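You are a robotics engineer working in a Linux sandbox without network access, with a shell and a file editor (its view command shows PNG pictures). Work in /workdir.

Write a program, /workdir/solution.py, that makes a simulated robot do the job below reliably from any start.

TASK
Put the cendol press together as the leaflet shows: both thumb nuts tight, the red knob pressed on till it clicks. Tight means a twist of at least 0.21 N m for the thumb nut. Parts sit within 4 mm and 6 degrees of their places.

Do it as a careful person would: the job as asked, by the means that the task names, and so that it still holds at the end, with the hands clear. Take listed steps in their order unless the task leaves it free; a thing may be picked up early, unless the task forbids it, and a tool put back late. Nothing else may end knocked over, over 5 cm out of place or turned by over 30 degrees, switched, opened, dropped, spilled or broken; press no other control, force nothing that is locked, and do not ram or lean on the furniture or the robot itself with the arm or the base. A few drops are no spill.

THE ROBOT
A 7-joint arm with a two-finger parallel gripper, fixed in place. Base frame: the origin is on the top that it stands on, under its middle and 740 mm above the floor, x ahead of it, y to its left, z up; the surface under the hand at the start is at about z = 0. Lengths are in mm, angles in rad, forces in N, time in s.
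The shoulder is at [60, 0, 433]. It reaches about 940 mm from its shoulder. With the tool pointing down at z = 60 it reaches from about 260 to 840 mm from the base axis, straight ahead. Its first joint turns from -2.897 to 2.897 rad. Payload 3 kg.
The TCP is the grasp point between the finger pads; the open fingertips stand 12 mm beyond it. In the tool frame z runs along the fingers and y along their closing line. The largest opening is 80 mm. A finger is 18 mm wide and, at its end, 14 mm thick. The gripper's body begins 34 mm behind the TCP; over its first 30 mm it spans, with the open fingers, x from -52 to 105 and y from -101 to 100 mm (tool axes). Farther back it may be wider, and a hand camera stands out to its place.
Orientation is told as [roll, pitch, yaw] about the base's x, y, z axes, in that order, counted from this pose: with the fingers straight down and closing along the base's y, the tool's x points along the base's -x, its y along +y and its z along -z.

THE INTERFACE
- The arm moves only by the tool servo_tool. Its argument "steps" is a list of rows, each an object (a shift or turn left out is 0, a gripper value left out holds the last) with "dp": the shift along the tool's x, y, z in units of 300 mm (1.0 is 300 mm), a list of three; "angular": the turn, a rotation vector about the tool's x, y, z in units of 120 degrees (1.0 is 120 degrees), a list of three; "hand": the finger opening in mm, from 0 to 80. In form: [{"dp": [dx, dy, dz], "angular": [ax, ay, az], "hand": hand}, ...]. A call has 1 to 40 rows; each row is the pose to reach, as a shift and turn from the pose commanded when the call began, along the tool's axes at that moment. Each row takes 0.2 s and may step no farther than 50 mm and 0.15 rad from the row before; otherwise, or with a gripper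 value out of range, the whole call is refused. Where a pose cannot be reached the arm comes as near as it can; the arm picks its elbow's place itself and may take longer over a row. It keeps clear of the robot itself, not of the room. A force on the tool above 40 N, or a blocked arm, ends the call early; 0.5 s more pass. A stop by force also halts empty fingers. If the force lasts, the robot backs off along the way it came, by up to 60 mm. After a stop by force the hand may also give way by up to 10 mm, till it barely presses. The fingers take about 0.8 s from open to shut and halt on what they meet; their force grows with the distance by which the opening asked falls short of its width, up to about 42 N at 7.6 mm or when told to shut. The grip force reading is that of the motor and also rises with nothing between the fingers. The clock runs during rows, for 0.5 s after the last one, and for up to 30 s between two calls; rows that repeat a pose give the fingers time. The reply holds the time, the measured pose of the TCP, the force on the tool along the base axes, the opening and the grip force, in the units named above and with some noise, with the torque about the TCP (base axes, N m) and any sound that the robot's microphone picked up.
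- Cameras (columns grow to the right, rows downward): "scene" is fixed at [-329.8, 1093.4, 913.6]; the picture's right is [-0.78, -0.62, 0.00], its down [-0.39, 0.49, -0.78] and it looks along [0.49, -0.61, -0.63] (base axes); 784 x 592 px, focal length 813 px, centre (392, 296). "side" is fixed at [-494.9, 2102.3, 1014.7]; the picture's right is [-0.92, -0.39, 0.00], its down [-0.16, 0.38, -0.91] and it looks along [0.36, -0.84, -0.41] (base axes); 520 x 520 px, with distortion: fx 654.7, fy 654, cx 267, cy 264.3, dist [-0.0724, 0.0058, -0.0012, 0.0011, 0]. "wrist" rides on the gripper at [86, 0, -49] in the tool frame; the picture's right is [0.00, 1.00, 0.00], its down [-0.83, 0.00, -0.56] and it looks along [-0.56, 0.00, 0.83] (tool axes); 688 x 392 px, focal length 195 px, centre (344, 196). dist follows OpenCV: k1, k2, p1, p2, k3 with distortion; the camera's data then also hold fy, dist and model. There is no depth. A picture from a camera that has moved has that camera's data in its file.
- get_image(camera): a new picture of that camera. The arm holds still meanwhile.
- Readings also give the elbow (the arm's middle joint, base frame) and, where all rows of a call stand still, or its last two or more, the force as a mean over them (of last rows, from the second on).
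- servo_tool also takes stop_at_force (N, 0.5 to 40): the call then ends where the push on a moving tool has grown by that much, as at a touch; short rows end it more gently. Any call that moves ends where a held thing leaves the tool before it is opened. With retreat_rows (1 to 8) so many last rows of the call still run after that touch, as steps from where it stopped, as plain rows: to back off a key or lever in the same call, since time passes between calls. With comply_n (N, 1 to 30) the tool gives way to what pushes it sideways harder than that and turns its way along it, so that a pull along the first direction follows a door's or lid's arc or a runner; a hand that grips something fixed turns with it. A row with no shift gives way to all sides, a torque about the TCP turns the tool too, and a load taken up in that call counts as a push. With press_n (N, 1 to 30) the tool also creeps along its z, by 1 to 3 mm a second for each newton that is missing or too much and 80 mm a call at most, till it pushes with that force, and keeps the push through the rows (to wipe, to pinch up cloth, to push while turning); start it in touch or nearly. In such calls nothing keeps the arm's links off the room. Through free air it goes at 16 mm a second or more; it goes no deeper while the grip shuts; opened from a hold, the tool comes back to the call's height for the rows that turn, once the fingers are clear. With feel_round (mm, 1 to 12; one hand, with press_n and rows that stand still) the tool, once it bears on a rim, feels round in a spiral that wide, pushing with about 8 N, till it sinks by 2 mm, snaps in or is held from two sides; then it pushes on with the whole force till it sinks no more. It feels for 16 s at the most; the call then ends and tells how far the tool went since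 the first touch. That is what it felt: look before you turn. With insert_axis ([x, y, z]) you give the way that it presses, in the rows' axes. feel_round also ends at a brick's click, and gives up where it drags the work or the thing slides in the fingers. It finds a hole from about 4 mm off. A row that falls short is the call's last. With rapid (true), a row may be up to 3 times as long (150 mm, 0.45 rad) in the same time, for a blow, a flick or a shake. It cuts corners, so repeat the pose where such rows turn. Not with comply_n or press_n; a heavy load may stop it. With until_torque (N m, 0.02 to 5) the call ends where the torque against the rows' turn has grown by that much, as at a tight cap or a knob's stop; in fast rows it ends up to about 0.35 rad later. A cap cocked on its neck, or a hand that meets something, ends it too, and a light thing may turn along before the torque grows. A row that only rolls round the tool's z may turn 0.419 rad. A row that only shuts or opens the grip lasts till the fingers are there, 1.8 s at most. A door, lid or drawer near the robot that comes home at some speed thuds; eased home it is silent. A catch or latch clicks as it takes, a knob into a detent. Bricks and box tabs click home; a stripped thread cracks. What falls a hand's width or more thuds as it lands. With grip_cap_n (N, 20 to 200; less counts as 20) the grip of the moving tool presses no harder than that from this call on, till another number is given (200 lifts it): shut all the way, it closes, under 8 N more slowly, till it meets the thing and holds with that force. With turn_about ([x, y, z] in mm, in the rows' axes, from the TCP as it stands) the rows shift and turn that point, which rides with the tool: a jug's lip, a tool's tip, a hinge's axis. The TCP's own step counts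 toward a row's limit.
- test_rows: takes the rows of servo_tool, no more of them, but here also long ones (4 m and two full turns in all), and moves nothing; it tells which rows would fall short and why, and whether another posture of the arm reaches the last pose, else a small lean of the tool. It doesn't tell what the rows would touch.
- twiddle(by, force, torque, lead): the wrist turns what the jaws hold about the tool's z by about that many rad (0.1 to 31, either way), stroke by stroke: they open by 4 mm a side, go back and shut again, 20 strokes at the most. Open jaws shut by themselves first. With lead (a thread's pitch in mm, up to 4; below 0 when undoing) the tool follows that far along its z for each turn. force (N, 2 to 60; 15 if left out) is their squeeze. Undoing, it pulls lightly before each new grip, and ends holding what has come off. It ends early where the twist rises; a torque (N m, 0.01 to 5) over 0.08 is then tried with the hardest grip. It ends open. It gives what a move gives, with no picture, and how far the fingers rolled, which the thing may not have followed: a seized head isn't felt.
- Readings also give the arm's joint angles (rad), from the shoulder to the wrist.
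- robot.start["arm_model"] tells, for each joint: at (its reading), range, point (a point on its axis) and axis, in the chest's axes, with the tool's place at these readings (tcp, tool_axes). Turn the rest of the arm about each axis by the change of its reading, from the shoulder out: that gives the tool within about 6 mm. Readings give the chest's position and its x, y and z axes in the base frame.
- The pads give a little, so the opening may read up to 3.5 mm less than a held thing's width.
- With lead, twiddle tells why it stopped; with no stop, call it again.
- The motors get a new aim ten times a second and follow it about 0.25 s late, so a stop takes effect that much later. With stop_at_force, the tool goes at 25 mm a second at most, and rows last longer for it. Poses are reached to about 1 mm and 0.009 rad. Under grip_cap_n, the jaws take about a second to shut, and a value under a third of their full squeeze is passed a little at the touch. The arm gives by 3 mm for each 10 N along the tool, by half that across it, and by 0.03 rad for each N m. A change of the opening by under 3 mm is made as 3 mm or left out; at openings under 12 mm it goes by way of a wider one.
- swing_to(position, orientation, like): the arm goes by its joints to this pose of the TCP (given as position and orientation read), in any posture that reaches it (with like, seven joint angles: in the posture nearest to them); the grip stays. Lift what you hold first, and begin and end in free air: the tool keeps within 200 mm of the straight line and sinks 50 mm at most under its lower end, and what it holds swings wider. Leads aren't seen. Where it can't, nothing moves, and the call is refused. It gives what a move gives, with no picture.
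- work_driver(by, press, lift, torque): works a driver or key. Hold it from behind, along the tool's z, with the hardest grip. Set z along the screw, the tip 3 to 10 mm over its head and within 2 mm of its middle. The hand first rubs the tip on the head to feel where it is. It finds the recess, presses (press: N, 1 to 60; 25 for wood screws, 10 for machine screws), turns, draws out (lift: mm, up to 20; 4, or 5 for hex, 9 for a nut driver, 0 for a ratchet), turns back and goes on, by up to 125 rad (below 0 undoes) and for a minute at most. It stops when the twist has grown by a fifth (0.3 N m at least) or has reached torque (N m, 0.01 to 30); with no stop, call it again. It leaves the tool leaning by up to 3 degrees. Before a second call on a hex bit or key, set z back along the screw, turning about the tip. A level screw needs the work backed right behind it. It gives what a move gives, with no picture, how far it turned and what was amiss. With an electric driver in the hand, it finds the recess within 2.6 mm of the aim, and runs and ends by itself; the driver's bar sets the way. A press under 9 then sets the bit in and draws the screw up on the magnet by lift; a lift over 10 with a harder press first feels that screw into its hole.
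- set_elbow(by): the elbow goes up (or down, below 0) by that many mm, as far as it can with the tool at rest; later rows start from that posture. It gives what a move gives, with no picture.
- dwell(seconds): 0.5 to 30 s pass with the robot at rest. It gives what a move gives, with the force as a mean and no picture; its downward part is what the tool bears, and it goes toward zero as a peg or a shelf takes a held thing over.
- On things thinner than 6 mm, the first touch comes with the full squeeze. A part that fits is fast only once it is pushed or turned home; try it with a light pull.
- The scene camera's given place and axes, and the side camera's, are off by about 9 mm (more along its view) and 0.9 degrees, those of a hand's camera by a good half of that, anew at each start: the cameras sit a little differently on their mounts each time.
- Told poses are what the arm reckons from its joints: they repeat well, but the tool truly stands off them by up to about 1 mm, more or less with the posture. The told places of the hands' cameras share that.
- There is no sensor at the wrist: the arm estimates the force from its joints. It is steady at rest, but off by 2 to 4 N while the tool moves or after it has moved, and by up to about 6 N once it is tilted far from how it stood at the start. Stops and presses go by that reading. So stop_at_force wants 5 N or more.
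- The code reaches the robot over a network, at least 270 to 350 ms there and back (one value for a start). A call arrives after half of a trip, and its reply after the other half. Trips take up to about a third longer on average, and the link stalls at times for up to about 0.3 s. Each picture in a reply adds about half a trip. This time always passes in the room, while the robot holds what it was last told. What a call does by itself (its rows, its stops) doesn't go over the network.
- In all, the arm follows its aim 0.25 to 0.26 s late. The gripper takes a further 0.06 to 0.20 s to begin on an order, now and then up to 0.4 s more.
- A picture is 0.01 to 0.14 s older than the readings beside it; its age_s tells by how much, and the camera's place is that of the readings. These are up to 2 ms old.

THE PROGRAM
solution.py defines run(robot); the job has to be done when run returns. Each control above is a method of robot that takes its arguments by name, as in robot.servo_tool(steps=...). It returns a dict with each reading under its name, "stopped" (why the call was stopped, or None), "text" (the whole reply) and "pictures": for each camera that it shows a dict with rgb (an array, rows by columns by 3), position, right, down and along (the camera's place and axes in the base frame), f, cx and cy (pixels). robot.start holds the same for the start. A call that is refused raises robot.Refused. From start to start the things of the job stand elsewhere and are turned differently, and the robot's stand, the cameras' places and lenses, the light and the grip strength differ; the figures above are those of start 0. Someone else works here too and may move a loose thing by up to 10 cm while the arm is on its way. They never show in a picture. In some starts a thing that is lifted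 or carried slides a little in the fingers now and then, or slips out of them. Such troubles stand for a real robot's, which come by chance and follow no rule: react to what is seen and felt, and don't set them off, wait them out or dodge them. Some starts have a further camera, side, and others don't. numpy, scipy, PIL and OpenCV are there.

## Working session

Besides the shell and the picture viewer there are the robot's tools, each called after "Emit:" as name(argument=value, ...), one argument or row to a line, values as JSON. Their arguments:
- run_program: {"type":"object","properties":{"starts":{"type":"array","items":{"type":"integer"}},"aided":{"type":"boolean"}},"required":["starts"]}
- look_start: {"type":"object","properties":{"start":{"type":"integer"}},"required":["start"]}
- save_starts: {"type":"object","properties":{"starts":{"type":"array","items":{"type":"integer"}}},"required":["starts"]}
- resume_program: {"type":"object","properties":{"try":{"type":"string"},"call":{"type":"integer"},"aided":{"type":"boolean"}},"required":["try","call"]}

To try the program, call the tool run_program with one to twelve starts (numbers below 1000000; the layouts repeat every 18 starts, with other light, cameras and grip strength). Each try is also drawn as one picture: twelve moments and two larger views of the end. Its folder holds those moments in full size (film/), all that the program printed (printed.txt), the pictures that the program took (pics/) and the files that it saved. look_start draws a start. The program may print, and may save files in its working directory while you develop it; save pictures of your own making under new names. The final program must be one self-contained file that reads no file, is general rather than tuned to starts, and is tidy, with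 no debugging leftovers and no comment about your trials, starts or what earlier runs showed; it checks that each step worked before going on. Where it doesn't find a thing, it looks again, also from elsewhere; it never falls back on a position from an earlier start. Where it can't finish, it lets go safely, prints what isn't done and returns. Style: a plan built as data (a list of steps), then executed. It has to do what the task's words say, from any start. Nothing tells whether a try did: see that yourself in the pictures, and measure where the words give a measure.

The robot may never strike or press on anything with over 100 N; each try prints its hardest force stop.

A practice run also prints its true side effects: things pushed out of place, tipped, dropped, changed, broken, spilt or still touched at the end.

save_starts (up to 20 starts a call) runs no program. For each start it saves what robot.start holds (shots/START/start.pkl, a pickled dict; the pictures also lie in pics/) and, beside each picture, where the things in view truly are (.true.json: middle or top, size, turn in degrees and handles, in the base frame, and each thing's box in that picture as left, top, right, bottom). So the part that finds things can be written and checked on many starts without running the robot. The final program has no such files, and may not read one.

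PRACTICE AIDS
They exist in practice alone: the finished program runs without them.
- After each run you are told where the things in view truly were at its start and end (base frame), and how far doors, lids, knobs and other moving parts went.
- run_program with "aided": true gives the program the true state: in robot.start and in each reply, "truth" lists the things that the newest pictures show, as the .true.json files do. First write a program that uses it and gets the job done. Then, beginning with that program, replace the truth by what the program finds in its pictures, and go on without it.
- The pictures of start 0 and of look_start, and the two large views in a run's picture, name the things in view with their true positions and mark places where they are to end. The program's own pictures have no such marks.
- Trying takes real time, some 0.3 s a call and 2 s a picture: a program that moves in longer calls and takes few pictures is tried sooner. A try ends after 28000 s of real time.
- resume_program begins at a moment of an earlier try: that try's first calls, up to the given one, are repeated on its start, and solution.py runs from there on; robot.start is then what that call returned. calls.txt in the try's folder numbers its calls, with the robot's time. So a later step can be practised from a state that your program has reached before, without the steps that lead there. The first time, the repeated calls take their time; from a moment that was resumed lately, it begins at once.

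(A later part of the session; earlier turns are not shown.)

Emit:
run_program(
  starts=[3],
  aided=true,
)

```text
start 3: the program ran to its end; ended at 46 s after 24 calls; force stops 0; side effects: none; picture: runs/028_start3/film.png
truly, at the start (base frame, mm): press base middle [309.0, 169.0, 89.0], turned -112.0 degrees; enamel bowl middle [355.0, 382.0, 24.0], turned -91.0 degrees; spacer middle [321.0, -4.0, 41.0], turned 33.0 degrees; spacer middle [339.0, -178.0, 41.0], turned 45.0 degrees; cradle plate middle [263.0, -90.0, 23.0], turned -90.0 degrees; yoke bar middle [190.0, -90.0, 25.0], turned -90.0 degrees; sieve cup middle [223.0, 527.0, 15.0], turned -91.0 degrees; barrel middle [383.0, 524.0, 34.0], turned -91.0 degrees; plunger middle [315.0, 491.0, 78.0], turned -80.0 degrees; barrel lid middle [221.0, 445.0, 12.0], turned -91.0 degrees; thumb nut middle [360.0, -62.0, 12.0], turned -90.0 degrees; thumb nut middle [360.0, -118.0, 12.0], turned -90.0 degrees; palm knob middle [210.0, 363.0, 20.0], turned 92.0 degrees; draining tray middle [296.0, 444.0, 7.0], turned -91.0 degrees; green napkin middle [288.0, 690.0, 15.0], its own corners [[259.0, 669.0, 1.0], [233.0, 700.0, 30.0], [226.0, 751.0, 3.0], [384.0, 616.0, 1.0]], 29% lying open
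truly, at the end (base frame, mm): press base middle [309.0, 169.0, 89.0], turned -112.0 degrees; enamel bowl middle [355.0, 382.0, 24.0], turned -91.0 degrees; spacer middle [321.0, -4.0, 41.0], turned 33.0 degrees; spacer middle [339.0, -178.0, 41.0], turned 45.0 degrees; cradle plate middle [263.0, -90.0, 23.0], turned -90.0 degrees; yoke bar middle [190.0, -90.0, 25.0], turned -90.0 degrees; sieve cup middle [223.0, 527.0, 15.0], turned -91.0 degrees; barrel middle [383.0, 524.0, 34.0], turned -91.0 degrees; plunger middle [315.0, 491.0, 78.0], turned -80.0 degrees; barrel lid middle [221.0, 445.0, 12.0], turned -91.0 degrees; thumb nut middle [360.0, -62.0, 12.0], turned -90.0 degrees; thumb nut middle [360.0, -118.0, 12.0], turned -90.0 degrees; palm knob middle [210.0, 363.0, 20.0], turned 92.0 degrees; cendol press leaflet middle [553.0, 150.0, 133.0], turned -87.0 degrees; ribbed tray middle [285.0, -90.0, 10.0], turned -90.0 degrees
pre ok [-0.02  0.01  0.03  0.    0.02 -0.01 -0.01]
A ok [-0.07 -0.04  0.06  0.01  0.03  0.04 -0.06]
1 ok [ 0.01  0.01 -0.02  0.01  0.02  0.   -0.02]
A ok [-0.06 -0.03  0.05  0.01  0.03  0.03 -0.05]
0.83 ok [ 0.01  0.01 -0.02  0.01  0.02  0.   -0.03]
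A ok [-0.06 -0.03  0.05  0.01  0.04  0.03 -0.06]
0.66 ok [-0.04  0.01  0.04  0.    0.03 -0.01 -0.04]
A ok [-0.07 -0.04  0.06  0.01  0.03  0.03 -0.05]
0.5 ok [-0.03  0.01  0.02  0.02  0.08 -0.   -0.09]
A ok [-0.08 -0.04  0.07  0.01  0.02  0.04 -0.05]
0.33 ok [-0.05 -0.01  0.04  0.01  0.05  0.01 -0.07]
A ok [-0.08 -0.05  0.06  0.01  0.03  0.04 -0.06]
0.16 ok [-0.07 -0.03  0.06  0.02  0.05  0.03 -0.06]
A ok [-0.08 -0.04  0.07  0.01  0.02  0.04 -0.05]
225 ok [-0.   -0.02  0.01 -0.   -0.02  0.01  0.02]
True [ 1.97  0.26 -1.74  2.72 -2.6  -0.53 -1.44]
A ok [-0.06 -0.03  0.05  0.01  0.02  0.03 -0.05]
209 ok [-0. -0.  0. -0. -0.  0.  0.]
True [ 1.96  0.25 -1.72  2.72 -2.61 -0.53 -1.42]
A ok [-0.07 -0.04  0.05  0.01  0.04  0.03 -0.06]
```

```bash
cd /workdir && ls src dev runs | head -100 && wc -l src/* && cat src/a_* src/b_* src/c_*
```

```text
dev:
ba.py
base.py
cal.pkl
dims.py
env.py
exp1.py
findtest.py
fitted.pkl
kin0.py
lg.sh
mk.sh
mont.py
n.sh
off.py
ortho.py
plantest.py
spy.py
sub.py
sumf.py
tail.py
two.sh
vis.py

runs:
002_start0
003_start7
004_start14
005_start7
006_start7
007_start16
008_start16
009_start16
010_start16
011_start16
012_start16
013_start16
014_start16
015_start16
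016_start16
017_start16
018_start16
019_start16
021_start0
021_start1
021_start2
021_start7
022_start10
022_start11
022_start12
022_start13
022_start14
022_start15
022_start3
022_start4
022_start5
022_start6
022_start8
022_start9
023_start16
023_start17
024_start16
025_start16
026_start16
026_start3
026_start7
027_start3
028_start3

src:
a_geometry.py
b_things.py
c_kinematics.py
d_arm.py
e_pilot.py
f_looks.py
g_view.py
h_eyes.py
i_scout.py
j_parts.py
k_fitter.py
l_plan.py
  149 src/a_geometry.py
   86 src/b_things.py
  108 src/c_kinematics.py
   77 src/d_arm.py
  184 src/e_pilot.py
   98 src/f_looks.py
  144 src/g_view.py
  188 src/h_eyes.py
  129 src/i_scout.py
   62 src/j_parts.py
  329 src/k_fitter.py
   37 src/l_plan.py
 1591 total
"""Assemble the cendol press.

The hand camera is calibrated on the spot, the parts are found by fitting their edges to its
pictures, and every move is checked against a model of what stands on the table. The job itself
is the list PLAN at the end of the file. Lengths are in mm; poses are 4 x 4 matrices.
"""
import re
from copy import copy
from dataclasses import dataclass, field
from functools import lru_cache
from itertools import islice, product

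import cv2
import numpy as np
from scipy.linalg import block_diag
from scipy.optimize import least_squares
from scipy.spatial.transform import Rotation

# ------------------------------------------------------------------------------------ geometry

UP = np.array([0.0, 0.0, 1.0])


class Trouble(Exception):
    """A step did not go as it should."""


def shift(x=0.0, y=0.0, z=0.0):
    pose = np.eye(4)
    pose[:3, 3] = x, y, z
    return pose


def turn(x=0.0, y=0.0, z=0.0):
    """The pose that turns by a rotation vector in degrees."""
    pose = np.eye(4)
    pose[:3, :3] = cv2.Rodrigues(np.radians([x, y, z]))[0]
    return pose


def nudge(six):
    """A small motion from three shifts and three turns in degrees."""
    return shift(*six[:3]) @ turn(*six[3:])


def inverse(pose):
    back = np.eye(4)
    back[:3, :3] = pose[:3, :3].T
    back[:3, 3] = -pose[:3, :3].T @ pose[:3, 3]
    return back


def apply(pose, points):
    return np.asarray(points, float) @ pose[:3, :3].T + pose[:3, 3]


def rotation_vector(pose):
    return Rotation.from_matrix(pose[:3, :3]).as_rotvec()


def motion(pose):
    """The reverse of nudge."""
    return np.r_[pose[:3, 3], np.degrees(rotation_vector(pose))]


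def heading(pose):
    return np.degrees(np.arctan2(pose[1, 0], pose[0, 0]))


def lean(pose):
    return np.degrees(np.arccos(np.clip(pose[2, 2], -1, 1)))


def wrap(degrees, period=360.0):
    return (degrees + period / 2) % period - period / 2


def length(vectors):
    return np.linalg.norm(vectors, axis=-1)


def unit(vectors):
    return vectors / np.maximum(length(vectors), 1e-9)[..., None]


def apart(a, b):
    """The level distance between two poses."""
    return length(a[:2, 3] - b[:2, 3])


def between(start, end, pace, turning):
    """Even steps from one pose to another, of at most `pace` mm and `turning` degrees."""
    step = motion(inverse(start) @ end)
    count = int(max(length(step[:3]) / pace, length(step[3:]) / turning)) + 1
    return [start @ nudge(step * (i + 1) / count) for i in range(count)]


def at_height(pose, z):
    return shift(z=z - pose[2, 3]) @ pose


def upright(pose, z):
    return shift(*pose[:2, 3], z) @ turn(z=heading(pose))


def ring(radius, z, count):
    angle = (np.arange(count) + 0.5) * 2 * np.pi / count
    return np.c_[radius * np.cos(angle), radius * np.sin(angle), np.full(count, float(z))]


class Box:
    """A solid block, given by its spans in the axes of `pose`."""

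    def __init__(self, x, y, z, pose=np.eye(4)):
        spans = np.array([x, y, z], float)
        self.half = abs(spans[:, 1] - spans[:, 0]) / 2
        self.pose = pose @ shift(*spans.mean(1))
        self.back = inverse(self.pose)

    def distance(self, points):
        beyond = abs(apply(self.back, points)) - self.half
        return length(np.maximum(beyond, 0)) + np.minimum(beyond.max(-1), 0)

    def skin(self, step):
        axes = [np.linspace(-h, h, int(np.ceil(2 * h / step)) + 1) for h in self.half]
        grid = np.stack(np.meshgrid(*axes), -1).reshape(-1, 3)
        return apply(self.pose, grid[(abs(grid) > self.half - 1e-6).any(1)])


class Tube:
    """An upright cylinder, with a bore if one is given."""

    def __init__(self, radius, z, bore=0.0, x=0.0, y=0.0):
        self.radius, self.bore, self.z = radius, bore, z
        self.axis = np.array([x, y, 0.0])

    def distance(self, points):
        out = np.hypot(points[..., 0] - self.axis[0], points[..., 1] - self.axis[1])
        side = np.maximum(out - self.radius, self.bore - out if self.bore else -np.inf)
        end = np.maximum(self.z[0] - points[..., 2], points[..., 2] - self.z[1])
        return (np.hypot(np.maximum(side, 0), np.maximum(end, 0))
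                + np.minimum(np.maximum(side, end), 0))

    def skin(self, step):
        count = max(6, int(2 * np.pi * self.radius / step))
        levels = np.linspace(*self.z, int(np.ceil((self.z[1] - self.z[0]) / step)) + 1)
        return np.vstack([ring(self.radius, z, count) for z in levels]) + self.axis


# ----------------------------------------------------------------------- the things on the table
# Each thing has its origin in the middle of its foot and its length along x.

POST = 76.0
POST_TOP = 178.0


def tray_solids(x, y):
    return [Box((-x, x), (-y, y), (0, 4))] + [
        solid for s in (-1, 1) for solid in (Box((s * (x - 4), s * x), (-y, y), (0, 14)),
                                             Box((-x, x), (s * (y - 4), s * y), (0, 14)))]


SOLIDS = {
    "base": [Box((-100, 100), (-60, 60), (0, 18))] + [
        Tube(radius, (18, top), x=x) for x in (-POST, POST)
        for radius, top in ((10, 70), (4, POST_TOP))],
    "post": [Tube(4, (70, POST_TOP))],
    "bowl": [Tube(34, (0, 4)), Tube(40, (4, 14), 31), Tube(47, (14, 27), 38),
             Tube(52, (27, 41), 46)],
    "cradle": [Box((-92, -20), (-29, 29), (0, 8)), Box((20, 92), (-29, 29), (0, 8)),
               Box((-20, 20), (-29, -20), (0, 8)), Box((-20, 20), (20, 29), (0, 8))],
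    "spacer": [Tube(10, (0, 74))],
    "sieve": [Tube(21.5, (0, 7)), Tube(29, (7, 11)), Tube(29, (7, 21), 25)],
    "barrel": [Tube(24, (0, 60), 21)],
    "plunger": [Tube(20.5, (0, 14)), Tube(4, (14, 138)), Tube(2.5, (138, 148))],
    "lid": [Tube(20, (0, 6)), Tube(26.8, (6, 16))],
    "yoke": [Box((-92, 92), (-14, 14), (0, 12))],
    "nut": [Tube(14.5, (0, 16))],
    "knob": [Tube(10.5, (0, 13)), Tube(19.8, (13.5, 25.5)), Tube(14, (25, 31))],
    "ribbed tray": tray_solids(120, 130) + [
        solid for s in (-1, 1) for solid in (Box((s * 51, s * 59), (-115, 15), (0, 19)),
                                             Tube(4, (0, 17), x=s * 75, y=75))],
    "blue tray": tray_solids(130, 130),
    "leaflet": [Box((-212, 212), (0, 60), (-30, 299), shift(y=-97) @ turn(x=-27))],
    "fence": [Box((-1200, 1200), (0, 400), (0, 1200))],
    "unseen": [Box((-1000, 1000), (-1000, 1000), (0, 270))],
    "stand": [Box((-260, 146), (-130, 216), (70, 100)), Tube(125, (0, 70)),
              Box((-100, 75), (-98, 98), (100, 240)), Tube(92, (100, 330), x=60),
              Tube(100, (330, 490), x=60)],
}
# The ends of thin rods, which could pass between the points of a skin.
TIPS = {"base": [(x, 0, POST_TOP - 2 - down) for x in (-POST, POST) for down in range(0, 60, 8)],
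        "plunger": [(0, 0, 145 - down) for down in range(0, 60, 8)]}
UNREAL = ("fence", "unseen")    # space that the arm keeps out of, though nothing shows there


@lru_cache(maxsize=None)
def skin(kind):
    step = 40 if kind in ("stand", "leaflet") + UNREAL else 7
    return np.vstack([solid.skin(step) for solid in SOLIDS[kind]])


@lru_cache(maxsize=None)
def bounds(kind):
    return skin(kind).min(0), skin(kind).max(0)


def height(kind):
    return bounds(kind)[1][2]


@dataclass(eq=False)
class Thing:
    kind: str
    pose: np.ndarray
    seat: np.ndarray = None     # its pose on the base, once it is built in

    def distance(self, points, within=30.0):
        """How far each point is from the thing, up to `within`."""
        local = apply(inverse(self.pose), points)
        low, high = bounds(self.kind)
        near = ((local > low - within - 2) & (local < high + within + 2)).all(-1)
        distance = np.full(near.shape, float(within))
        if near.any():
            distance[near] = np.minimum(within, np.min(
                [solid.distance(local[near]) for solid in SOLIDS[self.kind]], 0))
        return distance


def clearance(points, things, radii=0.0, within=30.0):
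    """The least gap that points, or spheres round them, leave to the table and the things."""
    gaps = [thing.distance(points, within + np.max(radii)) for thing in things]
    return (np.min(gaps + [points[:, 2]], 0) - radii).min()


# ------------------------------------------------------------------------------- the arm's build

SHOULDER = np.array([60.0, 0.0, 433.0])
UPPER_ARM = np.array([82.5, 0.0, 316.0])
FOREARM = np.array([-82.5, 0.0, 384.0])
WRIST_TO_TCP = np.array([-88.0, 0.0, 207.0])
JOINT_RANGE = np.array([[-2.862, 2.862], [-1.728, 1.728], [-2.862, 2.862], [0.105, 3.037],
                        [-2.862, 2.862], [-0.576, 3.124], [-3.648, 2.077]])
JOINT_EASE = np.array([0.6, 0.4, 0.6, 0.16, 0.6, 0.25, 0.5])
CAMERA = np.array([85.0, 0.0, -49.0])
DOWN = turn(y=180)


def about(axis, angles):
    """Rotation matrices about y or z."""
    a, b = {"z": (0, 1), "y": (2, 0)}[axis]
    matrices = np.tile(np.eye(3), np.shape(angles) + (1, 1))
    matrices[..., a, a] = matrices[..., b, b] = np.cos(angles)
    matrices[..., b, a] = np.sin(angles)
    matrices[..., a, b] = -np.sin(angles)
    return matrices


def forward(joints):
    """The tool's pose, and spheres (centre, radius) that cover the forearm and the wrist."""
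    upper = about("z", joints[0]) @ about("y", joints[1]) @ about("z", joints[2])
    fore = upper @ about("y", joints[3])
    last = fore @ about("z", joints[4]) @ about("y", joints[5])
    wrist = SHOULDER + upper @ UPPER_ARM + fore @ FOREARM
    pose = shift(*(wrist + last @ WRIST_TO_TCP))
    pose[:3, :3] = last @ about("z", joints[6])
    spheres = [[*(wrist - back * fore[:, 2] + side * last[:, 1]), radius]
               for back, side, radius in ((0, 0, 58), (0, 70, 55), (70, 80, 45), (140, 60, 45),
                                          (210, 20, 58), (0, -70, 55), (70, -80, 45))]
    spheres += [[*apply(pose, (0, 0, -back)), 54] for back in (165, 205, 245)]
    return pose, np.array(spheres)


def postures(pose):
    """Joint angles that reach a pose, with the strain of each, the easiest first."""
    q7 = np.tile(np.linspace(*JOINT_RANGE[6], 240), 2)
    branch = np.repeat([1, -1], 240)
    last = pose[:3, :3] @ about("z", -q7)
    span = pose[:3, 3] - last @ WRIST_TO_TCP - SHOULDER
    a, b = length(UPPER_ARM), length(FOREARM)
    kink = np.arctan2(UPPER_ARM[0], UPPER_ARM[2]) - np.arctan2(FOREARM[0], FOREARM[2])
    with np.errstate(invalid="ignore"):
        q4 = kink + np.arccos((length(span) ** 2 - a * a - b * b) / (2 * a * b))
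        in_fore = about("y", -q4) @ UPPER_ARM + FOREARM
        in_last = np.einsum("nji,nj->ni", last, span)
        q6 = (branch * np.arccos(in_fore[:, 2] / np.hypot(in_last[:, 0], in_last[:, 2]))
              - np.arctan2(in_last[:, 0], in_last[:, 2]))
    bent = np.einsum("nij,nj->ni", about("y", q6), in_last)
    q5 = wrap(np.arctan2(0, in_fore[:, 0]) - np.arctan2(bent[:, 1], bent[:, 0]), 2 * np.pi)
    upper = last @ about("y", -q6) @ about("z", -q5) @ about("y", -q4)
    found = []
    for sign in (1, -1):
        found.append(np.c_[np.arctan2(sign * upper[:, 1, 2], sign * upper[:, 0, 2]),
                           sign * np.arccos(np.clip(upper[:, 2, 2], -1, 1)),
                           np.arctan2(sign * upper[:, 2, 1], -sign * upper[:, 2, 0]),
                           q4, q5, wrap(q6, 2 * np.pi), q7])
    joints = np.vstack(found)
    sideways = np.tile(upper @ UPPER_ARM @ unit(np.cross(UP, pose[:3, 3] - SHOULDER)), 2)
    room = np.minimum(joints - JOINT_RANGE[:, 0], JOINT_RANGE[:, 1] - joints)
    strain = (4 * (np.maximum(1 - room / JOINT_EASE, 0) ** 2).sum(1) + (sideways / 90) ** 2
              + 0.1 * joints[:, 2] ** 2 + 0.15 * joints[:, 4] ** 2)
    raised = np.tile((upper @ UPPER_ARM)[:, 2], 2) > -40
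    good = np.flatnonzero((room > 0.02).all(1) & raised & (abs(sideways) < 190))
    good = good[np.argsort(strain[good])]
    return joints[good], strain[good]


def easiest_posture(poses):
    """The posture at the first pose from which the arm best passes through the others."""
    start, strain = (values[:40] for values in postures(poses[0]))
    at = start
    for pose in poses[1:]:
        joints, later = postures(pose)
        if not len(joints) or not len(at):
            return None, np.inf
        change = (at[:, None] - joints) * (0.3, 1, 0.3, 0, 1, 0, 1)
        cost = later + 2 * (change ** 2).sum(-1)
        at, strain = joints[cost.argmin(1)], np.maximum(strain, cost.min(1))
    return (start[strain.argmin()], strain.min()) if len(start) else (None, np.inf)


@lru_cache(maxsize=None)
def hand_solids(opening):
    """The hand with its camera and fingers, in the tool's axes."""
    solids = [Box((-21, 21), (-102, 102), (-34, -50)), Box((-25, 25), (-104, 104), (-50, -72)),
              Box((-31, 31), (-102, 102), (-72, -112)), Box((-48, 48), (-98, 98), (-112, -150)),
              Box((-56, -22), (-18, 18), (-43, -85)),
              Box((0, 66), (-5, 5), (-5, 5), shift(31, 0, -97) @ turn(y=-23)),
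              Box((-13, 13), (-13, 13), (-13, 13), shift(98, 0, -67) @ turn(y=-34))]
    for side in (-1, 1):
        face = side * opening / 2
        solids += [Box((-9, 9), (face, face + side * 14), (12, -6)),
                   Box((-10, 10), (face + side * 9, face + side * 20), (-6, -14)),
                   Box((-11, 11), (face + side * 13, face + side * 26), (-14, -34))]
    return solids


@lru_cache(maxsize=None)
def hand_skin(opening):
    return np.vstack([solid.skin(5 if solid.half.max() < 40 else 8 if solid.pose[2, 3] > -70 else 14)
                      for solid in hand_solids(opening)])
```

```bash
cd /workdir && cat src/d_* src/e_*
```

```text
# ------------------------------------------------------------------------------ moving the arm

class Arm:
    """The robot's controls, taking poses in the base frame."""

    def __init__(self, robot):
        self.robot = robot
        self.heard = ""
        self.read(robot.start)
        self.aim = self.pose
        self.opening = round(self.width)

    def read(self, reply):
        self.reply = reply
        self.pose = shift(*reply["position"]) @ DOWN
        self.pose[:3, :3] = (Rotation.from_euler("xyz", reply["orientation"]).as_matrix()
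                             @ self.pose[:3, :3])
        self.joints = np.array(reply["joint angles"])
        self.force = np.array(reply.get("mean force", reply["ft_force"]))
        self.twist = reply["moment"][2]
        self.width = reply["width"]
        self.heard += str(reply.get("heard") or "")

    def follow(self, poses, **options):
        """Run one call through the poses; true if it got to the last one."""
        steps = [inverse(self.aim) @ pose for pose in poses]
        self.read(self.robot.servo_tool(steps=[
            {"dp": (step[:3, 3] / 300).tolist(), "hand": float(self.opening),
             "angular": (rotation_vector(step) / np.radians(120)).tolist()}
            for step in steps], **options))
        self.fell_short = "out of reach" in self.reply["text"]
        done = not self.reply["stopped"] and not self.fell_short
        if done:
            self.aim = poses[-1]
        elif "on the row's line" in (self.reply["stopped"] or ""):
            row = min(int(re.search(r"row (\d+)", self.reply["stopped"])[1]), len(poses))
            before, after = ([self.aim] + list(poses))[row - 1:row + 1]
            way = unit(after[:3, 3] - before[:3, 3])
            self.aim = shift(*(way * (way @ (self.pose - after)[:3, 3]))) @ after
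        else:
            self.aim = self.pose
        return done

    def move(self, goal, pace=25.0, turning=7.0, **options):
        """Go straight to a pose; true if nothing stopped the arm."""
        poses = between(self.aim, goal, pace, turning)
        return all(self.follow(poses[i:i + 40], **options) for i in range(0, len(poses), 40))

    def go(self, goal, pace=15.0, **options):
        """Go straight to a pose where nothing should be in the way."""
        if not self.move(goal, pace, **options):
            raise Trouble("the arm was stopped on its way")

    def set_fingers(self, opening, **options):
        self.opening = int(round(opening))
        self.follow([self.aim], **options)

    def swing(self, joints):
        pose = forward(joints)[0]
        angles = Rotation.from_matrix((pose @ DOWN)[:3, :3]).as_euler("xyz")
        self.read(self.robot.swing_to(position=pose[:3, 3].tolist(), orientation=angles.tolist(),
                                      like=joints.tolist()))
        self.aim = self.pose if self.reply["stopped"] else pose
        return not self.reply["stopped"]

    def settle(self, goal, points, within=0.35, tries=6):
        """Correct the aim until points that ride with the tool are level with where `goal` puts them."""
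        for _ in range(tries):
            error = apply(goal, points) - apply(self.pose, points)
            if length(error[:, :2]).max() < within:
                break
            middle = apply(self.pose, points).mean(0)
            spin = np.degrees(rotation_vector(goal @ inverse(self.pose)))[2] * (len(points) > 1)
            self.follow([shift(*(middle + 0.7 * error.mean(0))) @ turn(z=0.6 * spin)
                         @ shift(*-middle) @ self.aim])


def tool(yaw=0.0, tilt=0.0, roll=0.0):
    """Fingers down, turned about the vertical, then tipped toward the camera or sideways."""
    return turn(z=yaw) @ DOWN @ turn(y=tilt) @ turn(x=roll)


def bearing(point):
    return np.degrees(np.arctan2(point[1] - SHOULDER[1], point[0] - SHOULDER[0]))


def posture_near(pose, joints):
    found, strain = postures(pose)
    return found[np.argmin(strain + 3 * ((found - joints) ** 2).sum(1))] if len(found) else None


@dataclass
class Way:
    """Poses that the hand passes through, from free air down to its work."""
    cost: float
    poses: list
    opening: int
    joints: np.ndarray = None   # the posture to begin in


class Pilot(Arm):
    """The arm among the things: it plans its ways so as to touch none of them."""

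    def __init__(self, robot):
        super().__init__(robot)
        self.things = [Thing("stand", np.eye(4))]
        self.held = None
        self.hold = None    # the held thing's pose in the tool's axes
        self.tried = []     # poses at which the hand has worked without success

    def others(self, *but):
        return [thing for thing in self.things if thing is not self.held and thing not in but]

    def hand_gap(self, pose, opening, things, load=False, within=30.0):
        """The gap between the hand, with its load if asked, and the things."""
        points = hand_skin(opening)
        if load and self.held:
            points = np.vstack([points, apply(self.hold, skin(self.held.kind))])
        gap = clearance(apply(pose, points), things, within=within)
        tips = [apply(inverse(pose) @ thing.pose, TIPS[thing.kind]) for thing in things
                if thing.kind in TIPS and apart(pose, thing.pose) < 260]
        if tips and gap > 0:
            tips = np.vstack(tips)
            gap = min(gap, *(solid.distance(tips).min() - 4 for solid in hand_solids(opening)))
        return gap

    def gap(self, joints):
        pose, spheres = forward(joints)
        return min(self.hand_gap(pose, round(self.width), self.others(), load=True),
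                   clearance(spheres[:, :3], self.others(), spheres[:, 3]))

    def aloft(self, joints):
        """The posture straight above this one that first has room for a swing."""
        pose, best = forward(joints)[0], (self.gap(joints), joints)
        for rise in range(30, 270, 30):
            joints = posture_near(shift(z=rise) @ pose, joints)
            if best[0] >= 25 or joints is None or self.gap(joints) < min(best[0], 1):
                break
            best = max(best, (self.gap(joints), joints), key=lambda pair: pair[0])
        return best[1]

    def routes(self, goal, detours):
        """Chains of postures from here to the goal, the shortest first."""
        def ways_out(joints):
            pose = forward(joints)[0]
            out = (pose[:3, 3] - SHOULDER) * (1, 1, 0)
            lane = shift(*(unit(out) * np.clip(length(out), 380, 480) - out))
            ways = [[]]
            for level in (250, 400, 330):
                high = shift(z=max(level - pose[2, 3], 0)) @ pose
                above, aside = posture_near(high, joints), posture_near(lane @ high, joints)
                ways += [[above], [aside], [above, aside]]
            for detour in detours:
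                beside = posture_near(shift(*detour) @ pose, joints)
                ways += [[beside], [beside, aside]]
            return [way for way in ways if all(posture is not None for posture in way)]
        routes = [np.array([self.joints, *first, *last[::-1], goal])
                  for first, last in product(ways_out(self.joints), ways_out(goal))]
        return sorted(routes, key=lambda route: (abs(np.diff(route, axis=0)).max(1) + 0.2).sum())

    def clear_route(self, goal):
        wanted = min(22, self.gap(self.joints) - 3, self.gap(goal) - 3)

        @lru_cache(maxsize=None)
        def least_gap(a, b):
            count = int(abs(np.subtract(a, b)).max() / 0.07) + 2
            least = np.inf
            for i in sorted(range(1, count), key=lambda i: i * 0.618 % 1):
                least = min(least, self.gap(np.add(a, np.subtract(b, a) * i / count)))
                if least < wanted / 2:
                    break
            return least
        for detours in ([], ring(130, 0, 8)):
            for gap, route in product((wanted, wanted / 2), self.routes(goal, detours)):
                if all(least_gap(tuple(a), tuple(b)) >= gap for a, b in zip(route, route[1:])):
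                    return route
        raise Trouble("the arm has no clear way")

    def swing_along(self, route):
        for start, end in zip(route, route[1:]):
            for stride in (1.4, 0.4):
                count = int(abs(end - start).max() / stride) + 1
                for joints in np.linspace(start, end, count + 1)[1:]:
                    try:
                        if not self.swing(joints):
                            raise Trouble("the arm was stopped on its way")
                    except self.robot.Refused:
                        if stride > 1:
                            break
                start = self.joints
                if abs(start - end).max() < 0.25:
                    break
            else:
                raise Trouble("the arm did not swing as planned")

    def travel(self, joints):
        """Up into free air, across by the joints, and straight down to the posture."""
        clear = self.aloft(self.joints)
        if clear is not self.joints:
            self.move(forward(clear)[0], pace=15)
        above = self.aloft(joints)
        self.swing_along(self.clear_route(above))
        if above is not joints:
            self.go(forward(joints)[0])

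    def room(self, poses, opening, *but, load=False):
        """The least gap that the hand leaves to the things as it goes straight from pose to pose."""
        least, things = np.inf, self.others(*but)
        for start, end in zip(poses[-1:] + poses[::-1], poses[::-1]):
            for pose in between(start, end, 20, 8):
                least = min(least, self.hand_gap(pose, round(opening), things, load, 14))
                if least < 0:
                    return least
        return least

    def ease(self, poses):
        """The best posture for passing through the poses, and what it costs the arm."""
        joints, strain = easiest_posture(poses)
        if joints is None:
            return None, np.inf
        for posture in (joints, posture_near(poses[-1], joints)):
            spheres = forward(posture)[1]
            if clearance(spheres[:, :3], self.others(), spheres[:, 3]) < 6:
                return None, np.inf
        return joints, strain + 0.25 * abs(joints - self.joints).max()

    def choose(self, ways, *but):
        """The way that leaves the hand most room and costs the arm least, or None."""
        def crowding(poses, opening):
            room = self.room(poses, opening, *but)
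            return 8 / room if room > 1 else np.inf

        def bound(way):
            steps = (motion(inverse(pose) @ way.poses[-1]) for pose in self.tried)
            return (way.cost + crowding(way.poses[-1:], way.opening)
                    + sum(length(step) < 20 for step in steps))
        best, least = None, np.inf
        for cost, way in sorted(((bound(way), way) for way in ways), key=lambda pair: pair[0]):
            if cost >= least:
                break
            way.joints, strain = self.ease(way.poses)
            if cost + strain < least:
                cost += crowding(way.poses, way.opening) - crowding(way.poses[-1:], way.opening)
                if cost + strain < least:
                    best, least = way, cost + strain
        return best

    def gaze(self, point, distance, yaw, tilt):
        """Bring the camera before a point, about as asked; false if there is no room for that."""
        sight = CAMERA + distance * apply(turn(y=-21), UP)
        for limit, more_yaw, more_tilt in product((2.5, 6), (0, 30, -30), (0, 10, -10, 20, -20)):
            pose = (shift(*point) @ tool(bearing(point) + yaw + more_yaw, tilt + more_tilt)
                    @ shift(*-sight))
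            if self.hand_gap(pose, round(self.width), self.others(), load=True) > 24:
                joints, cost = self.ease([pose])
                if cost < limit:
                    self.travel(joints)
                    return True
        return False
```

```bash
cd /workdir && cat src/j_* src/l_*
```

```text
# ------------------------------------------------------------------------ how the parts are held

@dataclass
class Handling:
    grips: list         # poses of the tool in the part's axes, the best first
    opening: int        # of the fingers on their way to the part
    width: float        # what they read when they hold it
    play: tuple = (2, 1, 0.3, 0.5, 1.5, 0.5)    # how it may settle in them, in the tool's axes
    step_back: float = 35   # from over its seat, for the camera to see the seat past it

    @property
    def inside(self):
        return self.opening < self.width

    @property
    def gripping(self):
        return self.width + 14 if self.inside else 0

    @property
    def released(self):
        return min(self.opening, round(self.width + 12))


def grips(z, *tilts):
    return [shift(z=z) @ tool(0, tilt) for tilt in tilts]


HANDLING = {
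    "bowl": Handling([shift(0, side * 49.5, 38) @ tool(0, 0, side * 13) for side in (1, -1)],
                     24, 4.5, (2, 2, 2, 3, 3, 2)),
    "cradle": Handling([shift(z=7) @ tool(yaw) for yaw in (35, -35, 60, -60, 90, 15, -15)],
                       4, 16.5, (2, 1, 0.3, 1, 1.5, 2)),
    "spacer": Handling(grips(71, 15, 0, 30, -15), 40, 18.3),
    "sieve": Handling(grips(21.5, 0, 20, -20), 76, 58),
    "barrel": Handling(grips(53, 0, 20, -20), 70, 48),
    "plunger": Handling(grips(128, 20, 0, -20), 34, 8.1),
    "lid": Handling([shift(2, 0, 17.5) @ tool(0, 42), shift(1.5, 0, 26.3) @ tool(0, 42),
                     shift(-2, 0, 17.5) @ tool(0, -42)], 70, 52.5, (2, 1, 1, 1, 2, 1)),
    "yoke": Handling([shift(37, 0, 10) @ tool(0, tilt) for tilt in (20, 0)],
                     50, 27.6, (2, 1, 0.5, 1, 2, 1.5), -25),
    "nut": Handling(grips(17, 0), 44, 28.8),
    "knob": Handling(grips(24, 15, 0, 30), 60, 39.1),
}


def spins(kind):
    """The turns under which a part is the same."""
    return [turn(z=yaw) for yaw in range(0, 360, PERIODS.get(kind, 10))]


def holes(kind):
    """The points under a part that have to meet their counterparts."""
    return np.array([(-POST, 0, 0), (POST, 0, 0)] if kind in LONG else [(0, 0, 0)], float)


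def way_down(cost, pose, opening, aside=0.0):
    """From above all loose things down to a pose, at the last slanting toward the robot if asked."""
    standoff = shift(*(aside * unit(pose[:3, 3] * (1, 1, 0)) + 65 * UP)) @ pose
    high = at_height(standoff, max(standoff[2, 3] + 40, 190))
    return Way(cost + aside / 30, [high, standoff, shift(z=15) @ pose, pose], opening)


# ------------------------------------------------------------------------------------- the plan

@dataclass
class Step:
    kind: str
    x: float            # the part's place along the base
    z: float            # the height of its foot there
    guides: list        # what it passes onto on its way down, and the height of that thing's top
    finish: callable


PLAN = [
    Step("bowl", 0, 18, [("base", 24)], Fitter.set_down),
    Step("cradle", 0, 70, [("post", POST_TOP)], Fitter.set_down),
    Step("spacer", -POST, 78, [("post", POST_TOP)], Fitter.set_down),
    Step("spacer", POST, 78, [("post", POST_TOP)], Fitter.set_down),
    Step("sieve", 0, 71, [("cradle", 78)], Fitter.set_down),
    Step("barrel", 0, 82, [("sieve", 92)], Fitter.set_down),
    Step("plunger", 0, 82, [("barrel", 142)], Fitter.set_down),
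    Step("lid", 0, 136, [("plunger", 230), ("barrel", 142)], Fitter.set_down),
    Step("yoke", 0, 152, [("plunger", 230), ("post", POST_TOP)], Fitter.let_slide),
    Step("nut", -POST, 164, [("post", POST_TOP)], Fitter.screw_tight),
    Step("nut", POST, 164, [("post", POST_TOP)], Fitter.screw_tight),
    Step("knob", 0, 223, [("plunger", 230)], Fitter.press_home),
]


def run(robot):
    fitter, undone = Fitter(robot), list(PLAN)
    try:
        fitter.scout.survey()
        while undone:
            fitter.build(undone[0])
            print(f"The {undone.pop(0).kind} is in place.")
        print("The press is assembled.")
    except (Trouble, robot.Refused) as trouble:
        print(f"Stopping: {trouble}. Not fitted: {', '.join(step.kind for step in undone)}.")
```

```bash
cd /workdir && cat src/k_*
```

```text
# ------------------------------------------------------------------------------------- the work

ATTEMPTS = 3
TOUCH = 13          # N that end a descent
SNUG = 0.4          # N m that end a stroke at a nut
TIGHT = 0.3         # N m that a nut has to bear, with a margin over the 0.21 asked for
PITCH = 1.25
THREAD = 8.0        # mm that a nut goes down its thread


class Fitter:
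    """Takes the parts and builds them into the press."""

    def __init__(self, robot):
        self.arm = Pilot(robot)
        self.scout = Scout(self.arm)
        self.way_out = []

    def seat(self, step):
        return self.scout.base.pose @ shift(step.x, 0, step.z)

    def built(self, kind):
        return next(thing for thing in self.arm.things if thing.kind == kind)

    # Taking a part

    def ways_to_seat(self, step, hold):
        """Ways down to a step's seat for a hand that holds the part so."""
        top = max(thing.pose[2, 3] + height(thing.kind) for thing in self.arm.things
                  if thing.seat is not None or thing is self.scout.base)
        for spin, level in product(spins(step.kind), {top, max(step.guides[0][1], POST_TOP)}):
            pose = self.seat(step) @ spin @ inverse(hold)
            askew = abs(pose[:3, 0] @ self.seat(step)[:3, 1])
            yield Way(3 * askew * (step.kind == "nut") + 2 * (level < top - 5),
                      [shift(z=level + 14 - step.z) @ pose, pose], HANDLING[step.kind].released)

    def way_to_grip(self, part, step):
        arm, handling = self.arm, HANDLING[part.kind]
        usable = [grip for grip in handling.grips
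                  if arm.choose(self.ways_to_seat(step, inverse(grip)), part)]
        for opening, aside in product((handling.opening, handling.released), (0, 45)):
            way = arm.choose((way_down(rank / 3, part.pose @ spin @ grip, opening, aside)
                              for rank, grip in enumerate(usable) for spin in spins(part.kind)), part)
            if way:
                return way
        return None

    def approach(self, part, way):
        """Follow a way down to a part; gives the views on it, or none if something had moved."""
        arm, scout, views = self.arm, self.scout, []
        poses = [inverse(part.pose) @ pose for pose in way.poses]
        arm.travel(way.joints)
        arm.set_fingers(way.opening)
        for pose in poses[:2]:
            arm.go(part.pose @ pose)
            views.append(scout.look())
            if not scout.review(views[-1:], part):
                return []
        part.pose = upright(scout.pinpoint(part, views), part.pose[2, 3])
        arm.tried.append(way.poses[-1])
        self.way_out = [part.pose @ pose for pose in poses[-2:0:-1]]
        arm.go(part.pose @ poses[-2], 5, stop_at_force=10)
        arm.go(part.pose @ poses[-1], 3, stop_at_force=9)
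        return views + [scout.look()]

    def withdraw(self):
        """Rise straight off the work, then leave by the way that the hand came."""
        arm = self.arm
        poses, self.way_out = [pose for pose in self.way_out if pose[2, 3] > arm.aim[2, 3]], []
        for pose in [at_height(arm.aim, first[2, 3]) for first in poses[:1]] + poses[1:]:
            arm.move(pose, 8)

    def draw_out(self, part):
        """Hook the fingers behind a bar that lies too near the stand, and slide it toward free room."""
        arm, tray = self.arm, self.built("ribbed tray").pose
        bar = inverse(tray) @ part.pose
        bar = bar @ turn(z=180 * (abs(heading(bar)) > 90))
        both = [way_down(abs(x) / 10, tray @ bar @ shift(x, -22, 19.5) @ tool(90, 60), 60, 40)
                for x in (0, -15, 15)]
        one_end = [way_down(12, tray @ bar @ shift(x, -28, 18) @ tool(90 + yaw, 50), 0, 40)
                   for x, yaw in product((-70, 70), (0, -20, 20, -40, 40))]
        way = arm.choose(both + one_end)
        if not way:
            raise Trouble(f"the hand has no room at the {part.kind}")
        hook = inverse(tray @ bar) @ way.poses[-1]
        if self.approach(part, way):
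            if way.opening:
                end = tray @ shift(np.clip(bar[0, 3], -10, 10), -4, bar[2, 3]) @ hook
            else:
                end = tray @ shift(y=50) @ bar @ hook
            arm.move(end, 4, 2, stop_at_force=12)
            self.way_out = [shift(z=80) @ arm.aim]
            self.withdraw()
            self.scout.seek(part)

    def take(self, part, step):
        arm, handling = self.arm, HANDLING[part.kind]
        for _ in range(8):
            way = self.way_to_grip(part, step)
            if not way and part.kind == "yoke":
                self.draw_out(part)
            elif not way:
                raise Trouble(f"the hand has no room at the {part.kind}")
            elif views := self.approach(part, way):
                break
        else:
            raise Trouble(f"the hand did not get to the {part.kind}")
        seen = self.scout.pinpoint(part, views)
        arm.settle(upright(seen, part.pose[2, 3]) @ inverse(part.pose) @ arm.aim, [(0, 0, 0)], 1)
        arm.set_fingers(handling.gripping)
        arm.held, arm.hold = part, inverse(arm.pose) @ seen
        self.check_hold([self.scout.look()])
        self.withdraw()
        self.check_hold([self.scout.look()])

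    def holding(self):
        return bool(self.arm.held) and abs(self.arm.width - HANDLING[self.arm.held.kind].width) < 3.5

    def check_hold(self, views):
        if not self.holding():
            raise Trouble(f"the fingers do not hold the {self.arm.held.kind}")
        self.scout.gauge(views, HANDLING[self.arm.held.kind].play)

    # Bringing it to its seat

    def side_views(self, above, kind):
        """Views of the press from either side of a pose over it."""
        arm, views = self.arm, []
        ahead = unit((apply(above, CAMERA) - above[:3, 3]) * (1, 1, 0))
        for side in (-45, 45):
            offset = side * np.cross(UP, ahead) - HANDLING[kind].step_back * ahead + 10 * UP
            if arm.room([arm.aim, shift(*offset) @ above, above], arm.width, load=True) > 6:
                arm.move(shift(*offset) @ above, 15)
            views.append(self.scout.look())
        return views

    def carry(self, step):
        """Bring the held part over its seat; gives views of the press from there."""
        arm, scout = self.arm, self.scout
        for _ in range(3):
            way = arm.choose(self.ways_to_seat(step, arm.hold))
            if not way:
                break
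            arm.travel(way.joints)
            views = self.side_views(way.poses[0], step.kind)
            self.check_hold(views)
            if scout.base in scout.unmoved or scout.track(scout.base, views):
                scout.put(scout.base, upright(scout.pinpoint(scout.base, views), 0))
                arm.go(way.poses[0])
                arm.tried.append(way.poses[-1])
                self.way_out = way.poses[:1]
                return views
            scout.review(views, scout.base)
        raise Trouble(f"the {step.kind} could not be brought over its place")

    def target(self, step, guide, level, views):
        """Where the held part has to be to pass onto its guide, as the views show it."""
        scout, base = self.scout, self.scout.base

        def centre(thing, *but):
            return apply(scout.pinpoint(thing, views, *but), (level - thing.pose[2, 3]) * UP)
        yaw = heading(self.arm.aim @ self.arm.hold)
        if guide == "post" or step.kind in LONG:
            tips = [centre(Thing("post", base.pose @ shift(step.x + x)), base)
                    for x in holes(step.kind)[:, 0]]
            if step.kind in LONG:
                yaw += wrap(np.degrees(np.arctan2(*(tips[1] - tips[0])[1::-1])) - yaw, 180)
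        middle = np.mean(tips, 0) if guide == "post" else centre(self.built(guide))
        return shift(*middle[:2], level) @ turn(z=yaw)

    def foot(self):
        """The height of the held part's underside, at its higher end."""
        return apply(self.arm.pose @ self.arm.hold, holes(self.arm.held.kind))[:, 2].max()

    def lower(self, level, pace):
        """Lower the held part to a level, or until it bears on something."""
        arm = self.arm
        drop = (arm.aim @ arm.hold)[2, 3] - level
        return arm.move(shift(z=-drop) @ arm.aim, pace, stop_at_force=TOUCH)

    def hover(self, pose):
        arm = self.arm
        goal = shift(z=4) @ pose @ inverse(arm.hold)
        arm.go(goal, 4, stop_at_force=TOUCH)
        arm.settle(goal, apply(arm.hold, holes(arm.held.kind)))

    def thread(self, step, guide, level, views):
        """Pass the held part onto or into its guide, whose top is at a level."""
        arm, scout = self.arm, self.scout
        self.hover(self.target(step, guide, level, views))
        for offset in [(0, 0, 0)] * 2 + list(ring(1.0, 0, 6)):
            close = [scout.look()]
            self.check_hold(close)
            self.hover(shift(*offset) @ self.target(step, guide, level, views + close))
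            self.lower(level - 5.5, 1)
            self.check_hold([scout.look()])
            NOTE("gate", step.kind, guide, offset, round(self.foot() - level, 1), arm.force)  # DEV
            if self.foot() < level - 2.7:
                return
            arm.go(shift(z=level + 4 - self.foot()) @ arm.pose, 4)
        raise Trouble(f"the {step.kind} does not pass the {guide}")

    # Finishing it there

    def let_go(self):
        arm = self.arm
        arm.held.pose = arm.pose @ arm.hold
        arm.move(at_height(arm.aim, arm.pose[2, 3]))
        arm.set_fingers(HANDLING[arm.held.kind].released)
        arm.held = None

    def set_down(self, step):
        if self.foot() > step.z + 10:
            self.lower(step.z + 6, 2)
        self.lower(step.z - 3, 1)
        NOTE("down", step.kind, round(self.foot() - step.z, 1), self.arm.force)  # DEV
        if self.foot() > step.z + 2.5:
            raise Trouble(f"the {step.kind} sticks above its seat")
        self.let_go()

    def let_slide(self, step):
        """Let a part slide the last way down its guides by itself: in the fingers it would cant."""
        part = self.arm.held
        self.lower(self.foot() - 3, 1)
        self.let_go()
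        part.pose = upright(part.pose, step.z)

    def sweep(self, pose, sense, nut):
        """How far the open hand can roll one way round a nut, in degrees."""
        arm, low = self.arm, shift(z=-THREAD) @ pose
        for angle in range(0, sense * 90, sense * 5):
            wrist = arm.joints[6] + np.radians(angle + sense * 12)
            if (not JOINT_RANGE[6, 0] < wrist < JOINT_RANGE[6, 1]
                    or arm.room([low @ turn(z=angle + sense * 5)], arm.width, nut) < 4):
                break
        return angle

    def twist_borne(self, idle):
        """Turn a snug nut on in small steps; gives the twist that it bears, less the idle reading."""
        twists = []
        for _ in range(5):
            self.arm.follow([self.arm.aim @ turn(z=2)])
            twists.append(self.arm.twist - idle)
        NOTE("twists", np.array(twists), idle)  # DEV
        return np.median(twists)

    def screw_tight(self, step):
        """Turn the nut down stroke by stroke. The pads slip before the thread takes harm."""
        arm, nut, handling = self.arm, self.arm.held, HANDLING["nut"]
        self.let_go()
        grip = (shift(*nut.pose[:2, 3], step.z + THREAD) @ turn(z=heading(arm.aim @ DOWN))
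                @ handling.grips[0])
        back, ahead = self.sweep(grip, -1, nut), self.sweep(grip, 1, nut)
        turned, squeeze, idle, snug = 0.0, 25, [arm.twist], False

        def at(angle):
            return shift(z=-min(THREAD, PITCH * turned / 360)) @ grip @ turn(z=angle)
        while turned < 1.8 * 360 * THREAD / PITCH:
            arm.go(at(back), turning=12)
            arm.set_fingers(0, grip_cap_n=squeeze)
            turned += ahead - back
            if snug:
                twist, snug = self.twist_borne(np.median(idle)), False
                squeeze += 8 * (twist > TIGHT / 2)
            else:
                twist, snug = 0, not arm.move(at(ahead), turning=6, until_torque=SNUG)
                idle.append(arm.twist)
            arm.set_fingers(handling.released, grip_cap_n=200)
            if twist > TIGHT:
                print(f"The nut bears {twist:.2f} N m.")
                nut.pose = at_height(nut.pose, step.z)
                return
        raise Trouble("the nut does not come tight")

    def press_home(self, step):
        arm = self.arm
        arm.heard, rest = "", arm.force[2]
        while "snap" not in arm.heard and arm.force[2] - rest < 28 and self.foot() > step.z - 3:
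            arm.follow([shift(z=-1) @ arm.aim] * 3)
        self.let_go()
        if "snap" not in arm.heard:
            raise Trouble("the knob did not click")

    def inspect(self, part, step):
        """Lift the hand off a part, and see that it sits in its place."""
        arm, scout = self.arm, self.scout
        self.withdraw()
        views = self.side_views(arm.aim, part.kind)
        scout.put(scout.base, upright(scout.pinpoint(scout.base, views), 0))
        fit = Fit(part.kind, part.pose, views, arm.others(part), (2, 2, 2, 1, 1, 1)).refine()
        off = inverse(self.seat(step)) @ fit.pose
        NOTE("inspect", part.kind, fit.count, round(fit.quality, 2), off[:3, 3], round(lean(off), 1), "err", ERR(part.kind, fit.pose))  # DEV
        if fit.quality < GONE or length(off[:3, 3]) > 4 or lean(off) > 6:
            raise Trouble(f"the {part.kind} does not sit in its place")
        part.seat = shift(step.x, 0, step.z) @ turn(z=heading(off))
        part.pose = scout.base.pose @ part.seat

    def recover(self, part):
        """Get clear after a mishap, and find the part again unless it is still in the hand."""
        arm = self.arm
        if not self.holding():
            arm.held = None
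            arm.set_fingers(HANDLING[part.kind].released)
        self.withdraw()
        if not arm.held:
            self.scout.seek(part)

    def build(self, step):
        """Do one step of the plan, in several attempts if need be."""
        arm = self.arm
        arm.tried, self.scout.unmoved = [], set()
        part = min((thing for thing in arm.things if thing.kind == step.kind and thing.seat is None),
                   key=lambda thing: apart(thing.pose, self.seat(step)))
        for attempts_left in range(ATTEMPTS - 1, -1, -1):
            try:
                if not arm.held:
                    self.take(part, step)
                views = self.carry(step)
                for guide, level in step.guides:
                    self.thread(step, guide, level, views)
                step.finish(self, step)
                return self.inspect(part, step)
            except Trouble as trouble:
                if not attempts_left:
                    raise
                print(f"Trying again: {trouble}.")
                self.recover(part)
```

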